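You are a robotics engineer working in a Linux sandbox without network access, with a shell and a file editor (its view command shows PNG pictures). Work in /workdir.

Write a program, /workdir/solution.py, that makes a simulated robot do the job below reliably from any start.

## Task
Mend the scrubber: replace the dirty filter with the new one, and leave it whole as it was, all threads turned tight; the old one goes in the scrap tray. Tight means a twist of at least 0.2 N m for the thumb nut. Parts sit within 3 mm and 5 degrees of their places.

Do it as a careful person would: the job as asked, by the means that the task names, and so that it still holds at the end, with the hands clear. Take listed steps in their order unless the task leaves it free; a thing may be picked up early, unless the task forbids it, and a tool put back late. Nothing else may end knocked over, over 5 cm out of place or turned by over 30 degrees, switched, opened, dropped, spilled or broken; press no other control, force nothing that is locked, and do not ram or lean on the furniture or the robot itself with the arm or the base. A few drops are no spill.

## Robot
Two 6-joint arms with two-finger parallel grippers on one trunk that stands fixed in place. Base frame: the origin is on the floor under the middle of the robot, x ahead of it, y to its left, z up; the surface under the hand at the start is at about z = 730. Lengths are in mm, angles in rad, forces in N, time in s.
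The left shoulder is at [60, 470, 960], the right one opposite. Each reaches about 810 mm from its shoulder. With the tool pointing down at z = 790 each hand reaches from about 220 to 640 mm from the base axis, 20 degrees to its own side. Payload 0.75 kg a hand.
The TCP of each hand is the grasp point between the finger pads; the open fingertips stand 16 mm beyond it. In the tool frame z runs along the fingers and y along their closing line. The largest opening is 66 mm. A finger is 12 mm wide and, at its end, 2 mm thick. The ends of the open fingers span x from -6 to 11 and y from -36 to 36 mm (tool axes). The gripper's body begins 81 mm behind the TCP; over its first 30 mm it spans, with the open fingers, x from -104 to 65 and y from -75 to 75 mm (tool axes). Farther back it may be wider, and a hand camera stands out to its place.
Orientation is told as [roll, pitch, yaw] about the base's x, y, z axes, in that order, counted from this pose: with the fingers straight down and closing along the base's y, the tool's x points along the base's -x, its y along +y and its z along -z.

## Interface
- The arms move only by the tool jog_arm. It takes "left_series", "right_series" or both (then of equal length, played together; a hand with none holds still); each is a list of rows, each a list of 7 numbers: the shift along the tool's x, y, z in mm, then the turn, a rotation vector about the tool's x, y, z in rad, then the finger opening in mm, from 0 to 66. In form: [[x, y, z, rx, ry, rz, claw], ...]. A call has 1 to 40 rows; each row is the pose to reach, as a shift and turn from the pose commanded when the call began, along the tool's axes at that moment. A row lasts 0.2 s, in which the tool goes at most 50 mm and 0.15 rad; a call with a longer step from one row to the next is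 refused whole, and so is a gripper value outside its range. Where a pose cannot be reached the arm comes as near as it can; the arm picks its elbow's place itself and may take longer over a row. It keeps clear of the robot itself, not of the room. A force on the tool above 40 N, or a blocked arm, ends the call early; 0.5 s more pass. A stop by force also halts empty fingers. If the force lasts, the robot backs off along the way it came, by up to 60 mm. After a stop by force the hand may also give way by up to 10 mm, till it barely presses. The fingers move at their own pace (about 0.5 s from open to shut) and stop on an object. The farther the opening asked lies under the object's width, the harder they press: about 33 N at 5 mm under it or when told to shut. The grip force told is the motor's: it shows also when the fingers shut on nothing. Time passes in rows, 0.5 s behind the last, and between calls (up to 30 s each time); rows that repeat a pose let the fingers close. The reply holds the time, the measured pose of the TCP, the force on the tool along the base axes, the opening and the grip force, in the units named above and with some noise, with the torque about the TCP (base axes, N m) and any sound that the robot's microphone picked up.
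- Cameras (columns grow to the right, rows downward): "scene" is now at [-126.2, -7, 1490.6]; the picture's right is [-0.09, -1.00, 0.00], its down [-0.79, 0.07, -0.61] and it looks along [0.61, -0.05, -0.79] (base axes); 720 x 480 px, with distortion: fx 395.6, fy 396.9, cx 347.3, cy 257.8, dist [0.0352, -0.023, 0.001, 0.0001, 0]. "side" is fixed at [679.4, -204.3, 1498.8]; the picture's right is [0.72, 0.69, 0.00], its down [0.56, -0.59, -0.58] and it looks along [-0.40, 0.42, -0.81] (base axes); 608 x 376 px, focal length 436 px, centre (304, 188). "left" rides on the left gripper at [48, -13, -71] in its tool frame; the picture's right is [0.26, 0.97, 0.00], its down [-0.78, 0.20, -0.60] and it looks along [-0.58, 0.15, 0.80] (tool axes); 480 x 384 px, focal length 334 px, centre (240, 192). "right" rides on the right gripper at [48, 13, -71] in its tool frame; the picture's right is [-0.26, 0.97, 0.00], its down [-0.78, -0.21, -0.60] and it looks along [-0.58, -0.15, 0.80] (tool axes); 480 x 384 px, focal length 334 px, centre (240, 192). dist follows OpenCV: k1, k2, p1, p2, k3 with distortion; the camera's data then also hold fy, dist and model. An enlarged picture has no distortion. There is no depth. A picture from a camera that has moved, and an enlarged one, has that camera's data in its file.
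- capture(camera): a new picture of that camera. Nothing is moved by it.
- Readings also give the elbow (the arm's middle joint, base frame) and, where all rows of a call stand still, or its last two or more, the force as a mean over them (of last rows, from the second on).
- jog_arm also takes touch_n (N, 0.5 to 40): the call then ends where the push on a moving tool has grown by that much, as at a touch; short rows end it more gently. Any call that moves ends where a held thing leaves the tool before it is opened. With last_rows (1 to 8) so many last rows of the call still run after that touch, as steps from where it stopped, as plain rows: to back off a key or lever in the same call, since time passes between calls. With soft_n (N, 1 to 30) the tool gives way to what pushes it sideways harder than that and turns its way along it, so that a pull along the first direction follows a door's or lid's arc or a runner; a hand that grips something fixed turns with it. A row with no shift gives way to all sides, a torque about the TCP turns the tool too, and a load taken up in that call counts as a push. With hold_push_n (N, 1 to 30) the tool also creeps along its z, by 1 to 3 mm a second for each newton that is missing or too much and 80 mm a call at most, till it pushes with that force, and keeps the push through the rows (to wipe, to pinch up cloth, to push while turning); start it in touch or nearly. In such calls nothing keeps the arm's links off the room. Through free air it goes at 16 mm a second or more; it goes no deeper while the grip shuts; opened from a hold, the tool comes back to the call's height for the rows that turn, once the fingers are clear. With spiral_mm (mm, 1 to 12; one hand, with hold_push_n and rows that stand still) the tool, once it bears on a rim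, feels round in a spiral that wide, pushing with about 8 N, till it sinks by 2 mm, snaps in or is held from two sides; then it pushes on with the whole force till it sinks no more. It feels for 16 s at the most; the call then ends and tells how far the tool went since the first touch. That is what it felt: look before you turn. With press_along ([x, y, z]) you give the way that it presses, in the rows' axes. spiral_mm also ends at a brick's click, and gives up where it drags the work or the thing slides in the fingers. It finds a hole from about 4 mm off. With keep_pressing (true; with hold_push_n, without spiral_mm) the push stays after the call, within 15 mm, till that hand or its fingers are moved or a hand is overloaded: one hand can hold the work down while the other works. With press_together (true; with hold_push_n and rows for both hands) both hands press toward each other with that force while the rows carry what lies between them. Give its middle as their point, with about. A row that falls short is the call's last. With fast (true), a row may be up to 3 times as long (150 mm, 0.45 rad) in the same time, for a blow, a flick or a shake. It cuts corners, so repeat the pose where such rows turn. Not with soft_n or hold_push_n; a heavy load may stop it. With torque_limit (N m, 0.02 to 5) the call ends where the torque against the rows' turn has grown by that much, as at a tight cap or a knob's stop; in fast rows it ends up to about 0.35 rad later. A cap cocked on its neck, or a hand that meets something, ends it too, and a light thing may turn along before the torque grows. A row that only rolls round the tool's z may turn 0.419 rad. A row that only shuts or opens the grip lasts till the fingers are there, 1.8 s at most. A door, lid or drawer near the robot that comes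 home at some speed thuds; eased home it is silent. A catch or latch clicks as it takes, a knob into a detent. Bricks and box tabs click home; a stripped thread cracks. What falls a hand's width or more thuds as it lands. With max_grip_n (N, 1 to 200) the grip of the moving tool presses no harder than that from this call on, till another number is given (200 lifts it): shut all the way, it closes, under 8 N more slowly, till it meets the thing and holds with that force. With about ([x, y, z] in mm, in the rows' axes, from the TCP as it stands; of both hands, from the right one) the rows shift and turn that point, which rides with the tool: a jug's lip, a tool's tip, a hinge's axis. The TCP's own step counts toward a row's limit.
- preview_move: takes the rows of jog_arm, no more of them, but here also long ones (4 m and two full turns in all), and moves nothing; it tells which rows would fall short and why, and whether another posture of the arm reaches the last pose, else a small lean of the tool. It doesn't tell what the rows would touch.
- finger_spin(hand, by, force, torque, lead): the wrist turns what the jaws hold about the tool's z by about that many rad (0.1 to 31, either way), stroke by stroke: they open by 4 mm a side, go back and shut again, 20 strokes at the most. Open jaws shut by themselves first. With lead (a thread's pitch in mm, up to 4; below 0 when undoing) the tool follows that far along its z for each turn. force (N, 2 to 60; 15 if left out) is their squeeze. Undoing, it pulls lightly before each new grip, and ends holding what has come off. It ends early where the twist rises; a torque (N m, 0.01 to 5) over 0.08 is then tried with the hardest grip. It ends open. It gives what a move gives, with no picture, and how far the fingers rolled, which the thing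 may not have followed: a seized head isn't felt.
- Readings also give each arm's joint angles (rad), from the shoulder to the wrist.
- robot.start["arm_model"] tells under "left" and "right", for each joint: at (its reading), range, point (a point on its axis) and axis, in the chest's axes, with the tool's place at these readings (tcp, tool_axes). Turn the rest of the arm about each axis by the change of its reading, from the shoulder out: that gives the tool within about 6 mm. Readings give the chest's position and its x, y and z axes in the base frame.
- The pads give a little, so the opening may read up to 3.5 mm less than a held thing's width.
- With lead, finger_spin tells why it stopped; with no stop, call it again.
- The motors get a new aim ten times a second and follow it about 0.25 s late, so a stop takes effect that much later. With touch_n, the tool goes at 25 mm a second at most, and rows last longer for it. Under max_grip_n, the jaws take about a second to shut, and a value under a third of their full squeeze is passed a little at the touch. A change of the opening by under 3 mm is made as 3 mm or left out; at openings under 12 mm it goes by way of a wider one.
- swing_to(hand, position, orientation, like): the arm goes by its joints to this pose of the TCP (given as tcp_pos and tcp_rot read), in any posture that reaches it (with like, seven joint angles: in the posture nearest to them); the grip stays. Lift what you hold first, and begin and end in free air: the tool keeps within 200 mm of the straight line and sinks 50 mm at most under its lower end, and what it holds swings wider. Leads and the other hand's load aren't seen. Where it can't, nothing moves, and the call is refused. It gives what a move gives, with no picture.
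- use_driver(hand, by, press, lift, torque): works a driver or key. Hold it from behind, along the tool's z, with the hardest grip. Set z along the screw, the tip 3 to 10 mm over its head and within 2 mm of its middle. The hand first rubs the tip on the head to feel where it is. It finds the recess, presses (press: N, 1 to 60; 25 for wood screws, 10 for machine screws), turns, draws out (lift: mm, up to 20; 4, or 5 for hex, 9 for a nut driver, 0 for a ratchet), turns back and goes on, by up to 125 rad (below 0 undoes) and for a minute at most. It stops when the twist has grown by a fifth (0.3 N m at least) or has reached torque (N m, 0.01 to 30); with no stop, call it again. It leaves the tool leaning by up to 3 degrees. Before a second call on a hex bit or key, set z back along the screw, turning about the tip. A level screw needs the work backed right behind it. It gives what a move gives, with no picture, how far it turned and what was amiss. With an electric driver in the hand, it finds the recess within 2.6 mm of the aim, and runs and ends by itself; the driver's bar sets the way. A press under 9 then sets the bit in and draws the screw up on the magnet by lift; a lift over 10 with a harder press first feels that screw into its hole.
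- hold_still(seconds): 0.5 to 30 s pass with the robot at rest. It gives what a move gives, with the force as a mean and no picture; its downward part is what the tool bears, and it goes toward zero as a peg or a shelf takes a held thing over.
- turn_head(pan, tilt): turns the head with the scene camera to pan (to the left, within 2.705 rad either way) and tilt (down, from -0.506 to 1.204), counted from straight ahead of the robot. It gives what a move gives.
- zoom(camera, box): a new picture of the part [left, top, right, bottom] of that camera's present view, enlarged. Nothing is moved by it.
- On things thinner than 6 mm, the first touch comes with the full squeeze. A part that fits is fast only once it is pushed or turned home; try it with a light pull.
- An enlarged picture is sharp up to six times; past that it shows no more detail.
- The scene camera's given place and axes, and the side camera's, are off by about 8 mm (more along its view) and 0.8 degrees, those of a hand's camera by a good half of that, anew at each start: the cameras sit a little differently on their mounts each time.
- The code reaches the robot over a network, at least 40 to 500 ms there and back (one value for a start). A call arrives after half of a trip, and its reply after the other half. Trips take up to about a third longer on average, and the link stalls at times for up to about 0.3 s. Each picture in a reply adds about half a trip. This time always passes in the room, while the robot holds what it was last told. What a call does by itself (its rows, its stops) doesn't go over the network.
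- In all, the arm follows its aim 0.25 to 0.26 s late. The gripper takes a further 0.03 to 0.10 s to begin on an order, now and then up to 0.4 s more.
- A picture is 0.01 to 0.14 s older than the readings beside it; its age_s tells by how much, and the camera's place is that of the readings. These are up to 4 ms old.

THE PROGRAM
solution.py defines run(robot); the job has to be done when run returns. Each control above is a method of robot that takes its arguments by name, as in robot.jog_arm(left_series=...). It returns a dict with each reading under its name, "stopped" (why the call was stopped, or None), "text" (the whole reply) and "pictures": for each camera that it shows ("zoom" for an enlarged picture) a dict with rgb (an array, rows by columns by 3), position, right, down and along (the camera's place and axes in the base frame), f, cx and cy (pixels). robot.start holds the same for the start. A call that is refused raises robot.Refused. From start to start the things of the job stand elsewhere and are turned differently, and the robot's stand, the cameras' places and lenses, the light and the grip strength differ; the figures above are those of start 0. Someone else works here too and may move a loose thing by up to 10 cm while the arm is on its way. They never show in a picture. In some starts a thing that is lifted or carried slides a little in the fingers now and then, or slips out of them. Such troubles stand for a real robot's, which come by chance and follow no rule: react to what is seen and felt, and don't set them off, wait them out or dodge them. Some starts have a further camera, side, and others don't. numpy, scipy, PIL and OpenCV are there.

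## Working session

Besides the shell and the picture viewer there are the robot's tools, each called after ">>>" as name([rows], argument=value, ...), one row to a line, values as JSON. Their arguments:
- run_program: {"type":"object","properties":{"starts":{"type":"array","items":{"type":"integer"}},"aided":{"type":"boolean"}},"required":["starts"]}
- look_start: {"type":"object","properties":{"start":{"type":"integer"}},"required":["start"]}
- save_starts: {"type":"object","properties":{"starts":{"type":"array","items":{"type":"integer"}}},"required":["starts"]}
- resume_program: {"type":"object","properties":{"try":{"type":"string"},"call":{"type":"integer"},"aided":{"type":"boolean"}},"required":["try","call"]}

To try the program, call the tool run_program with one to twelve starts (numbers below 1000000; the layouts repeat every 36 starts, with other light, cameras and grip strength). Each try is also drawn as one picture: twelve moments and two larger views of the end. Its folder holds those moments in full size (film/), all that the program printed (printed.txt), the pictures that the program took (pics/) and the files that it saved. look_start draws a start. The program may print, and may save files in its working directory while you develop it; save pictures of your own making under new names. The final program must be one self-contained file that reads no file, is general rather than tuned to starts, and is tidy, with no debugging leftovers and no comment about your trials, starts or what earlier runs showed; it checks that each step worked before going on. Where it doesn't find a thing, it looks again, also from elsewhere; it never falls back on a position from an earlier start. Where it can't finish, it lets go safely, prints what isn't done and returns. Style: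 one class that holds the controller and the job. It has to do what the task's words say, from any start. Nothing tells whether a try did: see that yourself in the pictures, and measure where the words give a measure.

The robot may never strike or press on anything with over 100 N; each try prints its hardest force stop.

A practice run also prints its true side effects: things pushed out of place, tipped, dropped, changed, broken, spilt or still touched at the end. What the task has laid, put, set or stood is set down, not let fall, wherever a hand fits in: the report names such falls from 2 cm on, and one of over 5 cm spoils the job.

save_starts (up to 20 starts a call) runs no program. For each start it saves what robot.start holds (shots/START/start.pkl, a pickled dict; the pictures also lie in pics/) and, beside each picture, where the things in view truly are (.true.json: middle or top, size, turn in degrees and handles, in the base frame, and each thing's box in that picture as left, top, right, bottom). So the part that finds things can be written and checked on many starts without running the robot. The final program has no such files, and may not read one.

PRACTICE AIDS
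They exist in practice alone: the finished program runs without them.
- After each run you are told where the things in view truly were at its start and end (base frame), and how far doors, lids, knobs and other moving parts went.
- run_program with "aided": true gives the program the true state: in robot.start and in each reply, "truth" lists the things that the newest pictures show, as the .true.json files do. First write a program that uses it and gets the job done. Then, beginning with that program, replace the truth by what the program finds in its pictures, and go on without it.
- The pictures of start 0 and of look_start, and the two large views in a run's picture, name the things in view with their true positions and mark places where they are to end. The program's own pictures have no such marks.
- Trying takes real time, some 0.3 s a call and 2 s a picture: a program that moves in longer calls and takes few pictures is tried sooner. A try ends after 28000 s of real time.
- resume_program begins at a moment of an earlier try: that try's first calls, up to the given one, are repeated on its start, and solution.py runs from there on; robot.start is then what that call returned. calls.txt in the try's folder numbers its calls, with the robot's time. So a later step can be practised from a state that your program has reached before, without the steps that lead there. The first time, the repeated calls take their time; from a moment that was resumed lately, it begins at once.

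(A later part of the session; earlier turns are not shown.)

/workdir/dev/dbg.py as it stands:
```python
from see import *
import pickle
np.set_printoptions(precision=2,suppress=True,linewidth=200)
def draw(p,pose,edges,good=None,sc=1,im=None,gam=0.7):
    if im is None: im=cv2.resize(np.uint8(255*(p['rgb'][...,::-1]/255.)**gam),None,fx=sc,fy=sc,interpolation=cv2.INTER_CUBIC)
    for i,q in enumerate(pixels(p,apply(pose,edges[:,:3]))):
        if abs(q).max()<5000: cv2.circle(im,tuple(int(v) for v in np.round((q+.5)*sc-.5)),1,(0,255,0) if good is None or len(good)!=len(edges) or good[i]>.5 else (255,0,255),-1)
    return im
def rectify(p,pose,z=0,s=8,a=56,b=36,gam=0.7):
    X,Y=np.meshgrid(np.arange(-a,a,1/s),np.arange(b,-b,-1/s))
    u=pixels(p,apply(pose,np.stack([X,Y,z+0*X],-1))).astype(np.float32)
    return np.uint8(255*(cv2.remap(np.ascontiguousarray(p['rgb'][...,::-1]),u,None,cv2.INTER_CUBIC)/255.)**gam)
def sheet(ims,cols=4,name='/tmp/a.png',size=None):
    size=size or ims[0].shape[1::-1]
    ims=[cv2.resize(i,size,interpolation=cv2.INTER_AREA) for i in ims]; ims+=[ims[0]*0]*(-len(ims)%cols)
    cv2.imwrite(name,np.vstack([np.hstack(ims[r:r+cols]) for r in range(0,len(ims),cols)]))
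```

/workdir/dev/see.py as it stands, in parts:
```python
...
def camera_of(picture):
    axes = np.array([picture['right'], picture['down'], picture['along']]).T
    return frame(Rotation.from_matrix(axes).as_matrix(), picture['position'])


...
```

```bash
cd /workdir; cat runs/009_start3/printed.txt | cut -c1-200; cd dev; python -c "
from dbg import *
import glob
fs=sorted(glob.glob('../runs/009_start3/pics/*left.png'))[5:]
ims=[cv2.imread(f)[40:260,100:380] for f in fs]
sheet(ims,6)"
```

```text
look 0.72 [-0.1 -0.8  0.2 -0.9  1.1 -2.7]
cal [  4.   1.   1. -24.  -1.  44.] [ 0.  0. -0.] [ 0. -0. -0.] [ 2.3  2.9 -0. ] -0.2 cost 0.2
look 0.76 [-0.7  0.4  0.1 -0.5  0.4  0.2]
cal [  4.   5.  -9. -31.   4.  37.] [-0. -0.  0.] [-3.  3.  0.] [3.6 3.6 1.1] -0.5 cost 1.2
look 0.74 [0.1 0.3 0.3 0.2 0.2 0. ]
cal [  4.   3.  -7. -31.   2.  35.] [-0.1 -0.   0. ] [-5.  3.  0.] [3.9 3.6 1.3] -0.6 cost 1.7
settle 2.2/-19.7/3/4 1.0/-1.8/8/0
settle 1.0/-14.3/8/0 1.3/0.4/4/-2 2.7/2.8/17/-0 1.7/1.5/13/-3 2.5/0.7/11/3 1.4/0.8/4/1 1.1/0.6/2/1 1.4/-1.5/7/1 0.8/-1.2/2/1
look 0.67 [-0.9 -0.8 -0.2  0.1  0.  -0.1]
cal [  7.   5.  -7. -30.  -0.  54.] [-0.2 -0.4  0. ] [-5.  3.  3.] [2.7 2.2 0.4] 0.2 cost 2.8
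settle 1.3/-1.3/2/-1 0.6/-1.8/1/-2 0.7/-0.3/4/-0
0 t38 F[-1.5, 3.6, 6.6] M[0.14, -0.13, -0.03] gap24.5 gf33 J7 2.69  [ 0.4 -0.2  0.8]
    [([430.0, 71.0, 830.0], -139.0, 0), ([430.0, -1.0, 829.0], -90.0, 0)] [([430.0, 35.0, 785.0], -90.0, 0)]
0 t43 F[-2.8, 2.6, 1.0] M[-0.03, 0.03, 0.04] gap37.5 gf0 J7 -2.68  [-0.4 -1.4 -1.6]
    [([430.0, 71.0, 830.0], -139.0, 0), ([430.0, -1.0, 829.0], -90.0, 0)] [([430.0, 35.0, 785.0], -90.0, 0)]
1 t47 F[-2.8, 3.7, 4.9] M[0.02, 0.05, -0.03] gap24.5 gf33 J7 2.68  [ 0.4 -0.1 -1.2]
    [([430.0, 71.0, 831.0], 168.0, 0), ([430.0, -1.0, 829.0], -90.0, 0)] [([430.0, 35.0, 785.0], -90.0, 0)]
1 t52 F[-2.5, 3.7, -0.7] M[-0.09, -0.05, -0.03] gap38.5 gf0 J7 -2.67  [-0.7 -0.6 -2.2]
    [([430.0, 71.0, 831.0], 168.0, 0), ([430.0, -1.0, 829.0], -90.0, 0)] [([430.0, 35.0, 785.0], -90.0, 0)]
2 t56 F[-3.2, 5.2, 8.0] M[-0.07, -0.08, -0.04] gap24.8 gf33 J7 2.67  [ 0.3  1.2 -1.5]
    [([430.0, 71.0, 832.0], 115.0, 0), ([431.0, -1.0, 829.0], -90.0, 0)] [([430.0, 35.0, 785.0], -90.0, 0)]
2 t61 F[-2.4, 2.7, -0.6] M[-0.1, -0.08, 0.0] gap37.8 gf0 J7 -2.67  [-0.7 -0.5 -2.3]
    [([430.0, 71.0, 832.0], 115.0, 0), ([430.0, -1.0, 829.0], -90.0, 0)] [([430.0, 35.0, 785.0], -90.0, 0)]
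3 t65 F[-2.5, 3.5, 3.5] M[0.06, -0.15, -0.03] gap24.8 gf33 J7 2.67  [-0.1  0.7 -1.6]
    [([430.0, 71.0, 833.0], 62.0, 0), ([430.0, -1.0, 829.0], -89.0, 0)] [([430.0, 35.0, 785.0], -89.0, 0)]
3 t70 F[-4.5, 4.1, 0.2] M[-0.11, -0.08, 0.02] gap37.8 gf0 J7 -2.67  [-1.  -1.5 -1.3]
    [([430.0, 71.0, 833.0], 62.0, 0), ([430.0, -1.0, 829.0], -89.0, 0)] [([430.0, 35.0, 785.0], -89.0, 0)]
4 t74 F[-6.2, 5.9, 5.1] M[-0.1, -0.16, -0.06] gap24.8 gf33 J7 2.67  [ 0.5  0.6 -1. ]
    [([430.0, 71.0, 834.0], 8.0, 0), ([431.0, -1.0, 829.0], -90.0, 0)] [([430.0, 35.0, 785.0], -90.0, 0)]
4 t80 F[0.8, -0.7, 1.0] M[0.02, 0.06, -0.01] gap37.8 gf0 J7 -2.67  [-0.1 -1.  -1.8]
    [([430.0, 71.0, 834.0], 8.0, 0), ([430.0, -1.0, 829.0], -90.0, 0)] [([430.0, 35.0, 785.0], -90.0, 0)]
5 t84 F[1.4, 0.1, 8.3] M[0.02, 0.02, -0.07] gap24.5 gf33 J7 2.67  [ 0.6  0.1 -2.1]
    [([430.0, 71.0, 834.0], -46.0, 0), ([430.0, -1.0, 829.0], -90.0, 0)] [([430.0, 35.0, 785.0], -90.0, 0)]
5 t89 F[-5.5, 5.7, -0.7] M[-0.12, -0.1, 0.04] gap37.5 gf0 J7 -2.68  [-1.5 -0.3 -3.2]
    [([430.0, 71.0, 834.0], -46.0, 0), ([430.0, -1.0, 829.0], -90.0, 0)] [([430.0, 35.0, 785.0], -90.0, 0)]
6 t93 F[-2.2, 4.0, 7.7] M[-0.14, -0.02, -0.02] gap24.5 gf33 J7 2.68  [ 0.4  1.2 -2. ]
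    [([430.0, 71.0, 835.0], -99.0, 0), ([431.0, -1.0, 829.0], -90.0, 0)] [([430.0, 35.0, 785.0], -90.0, 0)]
6 t97 F[-3.3, 4.0, -0.3] M[0.02, -0.04, -0.01] gap38.5 gf0 J7 -2.68  [-0.8 -0.1 -2.6]
    [([430.0, 71.0, 835.0], -99.0, 0), ([430.0, -1.0, 829.0], -90.0, 0)] [([430.0, 35.0, 785.0], -90.0, 0)]
7 t101 F[0.1, 2.4, 8.2] M[-0.01, -0.07, -0.01] gap24.8 gf33 J7 2.68  [ 0.4  0.5 -2.6]
    [([430.0, 71.0, 835.0], -151.0, 0), ([430.0, -1.0, 829.0], -90.0, 0)] [([430.0, 35.0, 785.0], -90.0, 0)]
7 t106 F[-4.8, 5.2, -1.0] M[-0.1, -0.06, 0.08] gap37.8 gf0 J7 -2.67  [-1.3  0.1 -2.8]
    [([430.0, 71.0, 835.0], -151.0, 0), ([430.0, -1.0, 829.0], -90.0, 0)] [([430.0, 35.0, 785.0], -90.0, 0)]
8 t110 F[-6.5, 7.4, -0.5] M[-0.04, -0.1, 0.0] gap24.8 gf34 J7 2.67  [ 0.4  1.4 -2.3]
    [([431.0, 71.0, 836.0], 156.0, 0), ([431.0, -1.0, 829.0], -90.0, 0)] [([431.0, 35.0, 785.0], -90.0, 0)]
8 t114 F[-0.4, 0.1, 0.0] M[-0.06, -0.02, 0.01] gap37.8 gf0 J7 -2.67  [-0.9 -0.1 -4.4]
    [([431.0, 71.0, 835.0], 156.0, 0), ([431.0, -1.0, 829.0], -90.0, 0)] [([431.0, 35.0, 785.0], -90.0, 0)]
9 t118 F[2.9, -0.9, 1.6] M[0.07, 0.11, 0.02] gap23.2 gf33 J7 2.67  [-0.1  0.7 -4.5]
    [([430.0, 71.0, 836.0], 103.0, 1), ([430.0, -1.0, 829.0], -90.0, 0)] [([430.0, 35.0, 785.0], -90.0, 0)]
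9 t122 F[-3.0, 3.6, -0.5] M[-0.01, -0.05, 0.0] gap38.2 gf0 J7 -2.67  [-1.7 -0.2 -4.4]
    [([430.0, 70.0, 835.0], 103.0, 0), ([430.0, -1.0, 829.0], -90.0, 0)] [([430.0, 35.0, 785.0], -90.0, 0)]
10 t127 F[1.4, -1.2, 1.1] M[0.1, 0.07, -0.03] gap23.0 gf33 J7 2.67  [-0.8 -1.2 -2.8]
    [([430.0, 68.0, 838.0], 49.0, 1), ([430.0, -1.0, 829.0], -90.0, 0)] [([430.0, 35.0, 785.0], -90.0, 0)]
10 t131 F[-5.3, 4.1, -0.7] M[-0.1, -0.09, 0.0] gap38.0 gf0 J7 -2.67  [-1.4 -0.4 -4.5]
    [([430.0, 71.0, 835.0], 48.0, 0), ([430.0, -1.0, 829.0], -90.0, 0)] [([430.0, 35.0, 785.0], -90.0, 0)]
11 t135 F[-2.4, 4.0, -0.1] M[-0.04, -0.07, 0.0] gap23.2 gf33 J7 2.67  [ 0.7 -0.2 -3.1]
    [([431.0, 69.0, 837.0], -5.0, 1), ([430.0, -1.0, 829.0], -90.0, 0)] [([430.0, 35.0, 785.0], -90.0, 0)]
11 t140 F[-2.5, 2.6, 0.4] M[-0.04, -0.09, 0.0] gap38.2 gf0 J7 -2.68  [-0.9 -0.8 -4.4]
    [([405.0, 118.0, 752.0], 37.0, 90), ([430.0, -1.0, 829.0], -90.0, 0)] [([430.0, 35.0, 785.0], -90.0, 0)]
```

View /tmp/a.png

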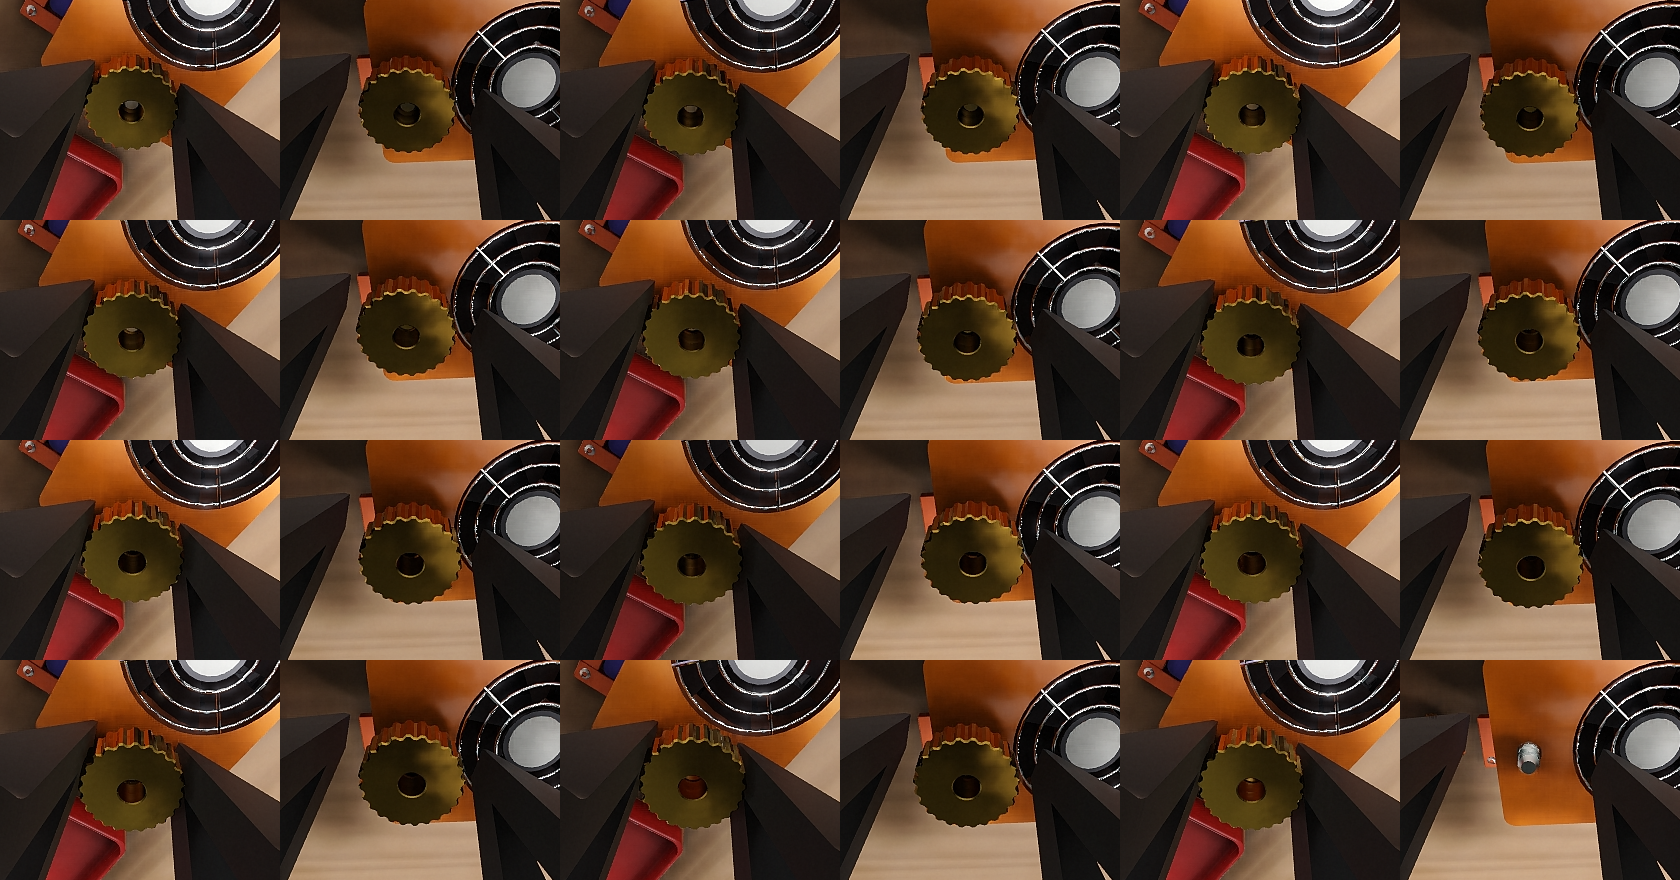

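```bash
cd /workdir/dev; python -c "
from dbg import *
import json
ims=[]
for s in (0,3,7,19,27,12):
    st=pickle.load(open('../shots/%d/start.pkl'%s,'rb'))
    ims.append(np.uint8(255*(st['pictures']['side']['rgb'][...,::-1]/255.)**0.6))
sheet(ims,3,size=(608,376))
for s in range(36):
    t=json.load(open('../shots/%d/pics/000_scene.true.json'%s)); 
    try: t2=json.load(open('../shots/%d/pics/000_side.true.json'%s))
    except: t2=[]
    t=(t if isinstance(t,list) else t['things'])+(t2 if isinstance(t2,list) else t2['things'])
    g=lambda n:[(x['centre'][:2],x['yaw']) for x in t if x['name']==n][:1]
    print(s,g('air scrubber base'),g('filter'),g('scrap tray'))
"
```

```text
0 [([380.0, 85.0], -90.0)] [([361.0, -36.0], -140.0)] [([400.0, 250.0], -90.0)]
1 [([430.0, 135.0], -90.0)] [([461.0, -3.0], 141.0)] [([450.0, 300.0], -90.0)]
2 [([380.0, 85.0], -90.0)] [([316.0, -25.0], -160.0)] [([400.0, 250.0], -90.0)]
3 [([430.0, 35.0], -90.0)] [([490.0, -89.0], 74.0)] [([450.0, 200.0], -90.0)]
4 [([430.0, 35.0], -90.0)] [([334.0, -81.0], -158.0)] [([450.0, 200.0], -90.0)]
5 [([430.0, 35.0], -90.0)] [([348.0, -98.0], 135.0)] [([450.0, 200.0], -90.0)]
6 [([430.0, 35.0], -90.0)] [([337.0, -69.0], 106.0)] [([450.0, 200.0], -90.0)]
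7 [([430.0, 35.0], -90.0)] [([530.0, -10.0], 97.0)] [([450.0, 200.0], -90.0)]
8 [([380.0, 35.0], -90.0)] [([471.0, -112.0], 108.0)] [([400.0, 200.0], -90.0)]
9 [([480.0, 85.0], -90.0)] [([429.0, -98.0], -95.0)] [([500.0, 250.0], -90.0)]
10 [([430.0, 35.0], -90.0)] [([491.0, -92.0], -132.0)] [([450.0, 200.0], -90.0)]
11 [([430.0, 85.0], -90.0)] [([380.0, -63.0], -105.0)] [([450.0, 250.0], -90.0)]
12 [([430.0, 35.0], -90.0)] [([327.0, -21.0], -80.0)] [([450.0, 200.0], -90.0)]
13 [([430.0, 85.0], -90.0)] [([372.0, -93.0], 30.0)] [([450.0, 250.0], -90.0)]
14 [([430.0, 35.0], -90.0)] [([392.0, -82.0], 4.0)] [([450.0, 200.0], -90.0)]
15 [([430.0, 35.0], -90.0)] [([381.0, -143.0], -178.0)] [([450.0, 200.0], -90.0)]
16 [([480.0, 85.0], -90.0)] [([417.0, -63.0], 132.0)] [([500.0, 250.0], -90.0)]
17 [([430.0, 85.0], -90.0)] [([493.0, -94.0], -71.0)] [([450.0, 250.0], -90.0)]
18 [([380.0, 35.0], -90.0)] [([453.0, -93.0], -17.0)] [([400.0, 200.0], -90.0)]
19 [([430.0, 35.0], -90.0)] [([482.0, -151.0], 82.0)] [([450.0, 200.0], -90.0)]
20 [([430.0, 35.0], -90.0)] [([338.0, -129.0], -15.0)] [([450.0, 200.0], -90.0)]
21 [([430.0, 35.0], -90.0)] [([357.0, -87.0], 55.0)] [([450.0, 200.0], -90.0)]
22 [([430.0, 35.0], -90.0)] [([330.0, -149.0], -87.0)] [([450.0, 200.0], -90.0)]
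23 [([380.0, 85.0], -90.0)] [([348.0, -37.0], -50.0)] [([400.0, 250.0], -90.0)]
24 [([430.0, 85.0], -90.0)] [([358.0, -60.0], 27.0)] [([450.0, 250.0], -90.0)]
25 [([430.0, 35.0], -90.0)] [([386.0, -133.0], -14.0)] [([450.0, 200.0], -90.0)]
26 [([430.0, 35.0], -90.0)] [([462.0, -134.0], -111.0)] [([450.0, 200.0], -90.0)]
27 [([430.0, 35.0], -90.0)] [([361.0, -173.0], -10.0)] [([434.0, 164.0], 93.0)]
28 [([480.0, 85.0], -90.0)] [([506.0, -44.0], 81.0)] [([500.0, 250.0], -90.0)]
29 [([430.0, 35.0], -90.0)] [([409.0, -79.0], -21.0)] [([450.0, 200.0], -90.0)]
30 [([480.0, 135.0], -90.0)] [([380.0, -12.0], -79.0)] [([500.0, 300.0], -90.0)]
31 [([380.0, 85.0], -90.0)] [([428.0, -104.0], -41.0)] [([400.0, 250.0], -90.0)]
32 [([430.0, 35.0], -90.0)] [([337.0, -10.0], -110.0)] [([450.0, 200.0], -90.0)]
33 [([430.0, 35.0], -90.0)] [([326.0, -27.0], -36.0)] [([450.0, 200.0], -90.0)]
34 [([430.0, 35.0], -90.0)] [([437.0, -159.0], 80.0)] [([450.0, 200.0], -90.0)]
35 [([430.0, 35.0], -90.0)] [([327.0, -145.0], -135.0)] [([450.0, 200.0], -90.0)]
```

View /tmp/a.png

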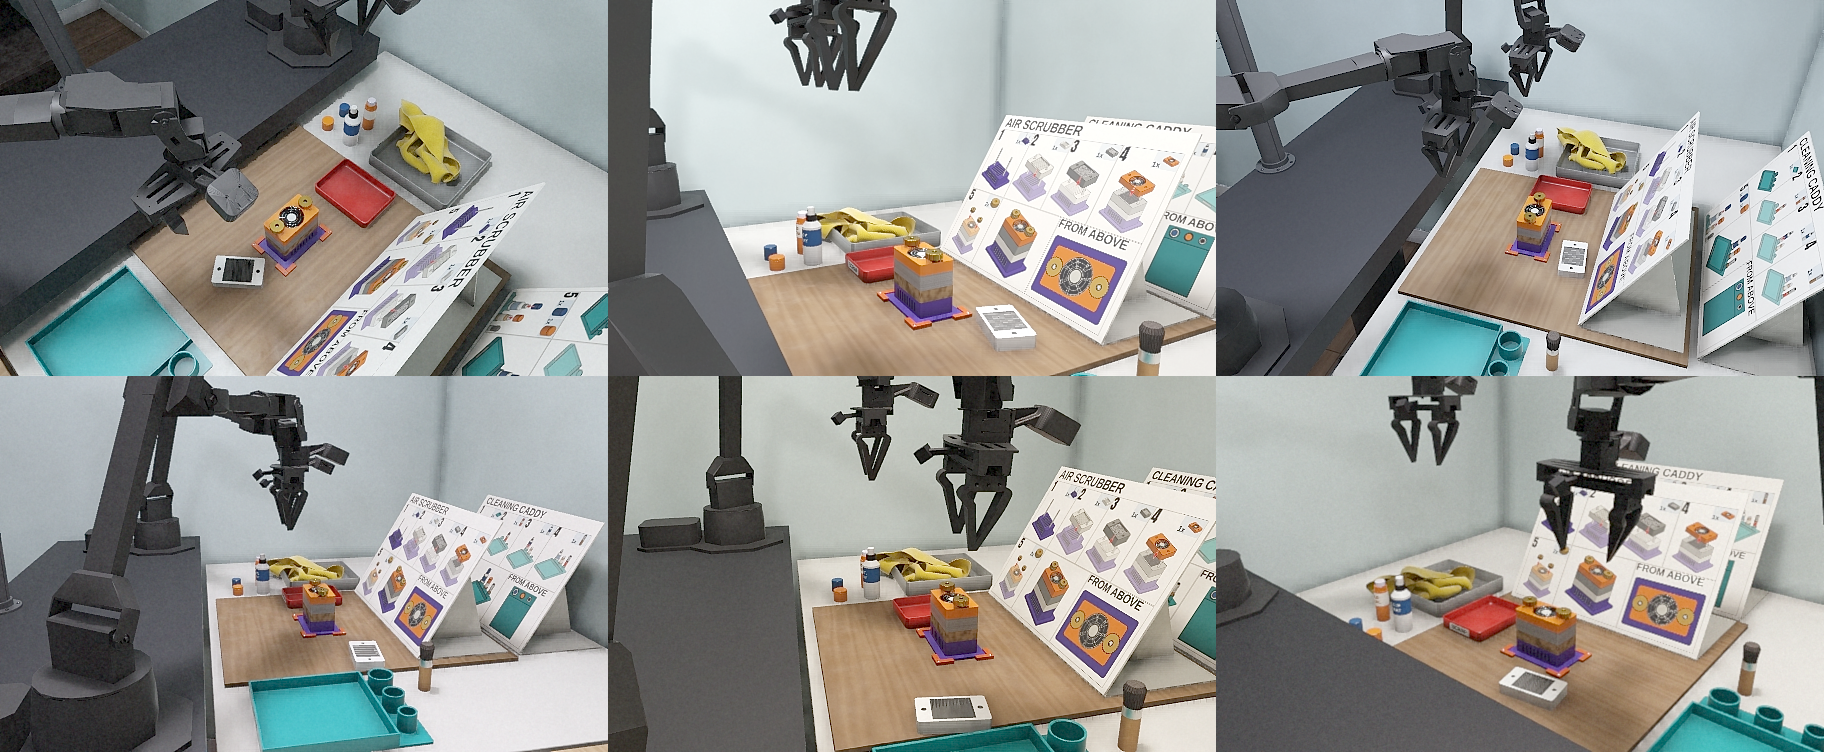

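```bash
cd /workdir/dev; python -c "
from dbg import *
def ray(p,u,v):
    C=camera_of(p); return C[:3,3],C[:3,:3]@np.array([(u-p['cx'])/p['f'],(v-p['cy'])/p['f'],1])
st=pickle.load(open('../shots/0/start.pkl','rb'))
p=st['pictures']['scene']; s=st['pictures']['side']
for z in (739,780,800,820,840,860):
    out=[]
    for pic,(u,v) in ((p,(360,347)),(s,(0,305)),(s,(377,32)),(s,(0,335)),(s,(380,65))):
        o,d=ray(pic,u,v); out.append((o+d*(z-o[2])/d[2])[:2].round())
    print(z,out)
print(st['arm_model']['left']['point'])
for k in range(0,36,3):
    st=pickle.load(open('../shots/%d/start.pkl'%k,'rb')); p=st['pictures']['scene']; print(k,p['position'],st['chest position'],st['head pan, tilt'] if 'head pan, tilt' in st else '')
ims=[]
for k,box in ((19,(230,30,400,170)),(27,(230,0,420,190)),(12,(220,0,440,200)),(3,(120,0,300,110))):
    st=pickle.load(open('../shots/%d/start.pkl'%k,'rb'))
    ims.append(np.uint8(255*(st['pictures']['side']['rgb'][box[1]:box[3],box[0]:box[2],::-1]/255.)**0.5))
ims=[cv2.resize(i,(600,520),interpolation=cv2.INTER_CUBIC) for i in ims]
sheet(ims,2)
"
```

```text
739 [array([218., -63.]), array([  87., -375.]), array([ 75., 735.]), array([ 140., -399.]), array([172., 624.])]
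780 [array([200., -60.]), array([ 119., -366.]), array([108., 684.]), array([ 169., -388.]), array([199., 580.])]
800 [array([190., -58.]), array([ 135., -361.]), array([124., 659.]), array([ 183., -383.]), array([213., 558.])]
820 [array([181., -57.]), array([ 150., -357.]), array([140., 635.]), array([ 197., -378.]), array([226., 536.])]
840 [array([172., -55.]), array([ 166., -352.]), array([156., 610.]), array([ 211., -373.]), array([239., 514.])]
860 [array([163., -54.]), array([ 181., -348.]), array([171., 585.]), array([ 225., -368.]), array([253., 492.])]
[[60.0, 470.0, -48.1], [60.0, 470.0, 0.0], [60.0, 470.0, 0.0], [107.0, 432.2, 299.8], [261.7, 307.9, 324.7], [339.0, 245.7, 337.1], [338.3, 246.5, 232.4]]
0 [-126.2   -7.  1490.6] [0.0, 0.0, 960.0] [-0.086, 0.915]
3 [-129.9  -20.8 1489.1] [0.1, 0.1, 959.7] [-0.262, 0.934]
6 [-133.3  -18.1 1484.6] [0.2, 0.1, 960.1] [-0.241, 0.991]
9 [-127.1   15.3 1490.8] [0.0, -0.2, 960.1] [0.188, 0.911]
12 [-130.3  -12.9 1486.7] [-0.2, -0.1, 960.0] [-0.168, 0.963]
15 [-131.3   28.2 1490.2] [-0.0, -0.1, 959.9] [0.356, 0.92]
18 [-125.7    1.2 1490.9] [0.2, -0.2, 960.0] [0.016, 0.911]
21 [-129.4   -3.9 1486.5] [0.0, 0.0, 959.9] [-0.051, 0.967]
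24 [-142.4   28.4 1479.2] [0.1, -0.1, 960.0] [0.414, 1.065]
27 [-144.8  -19.8 1474.6] [0.2, 0.1, 960.0] [-0.309, 1.133]
30 [-136.8   26.6 1483.6] [0.1, 0.1, 959.9] [0.363, 1.004]
33 [-137.5   26.7 1483. ] [0.0, -0.1, 960.0] [0.367, 1.012]
```

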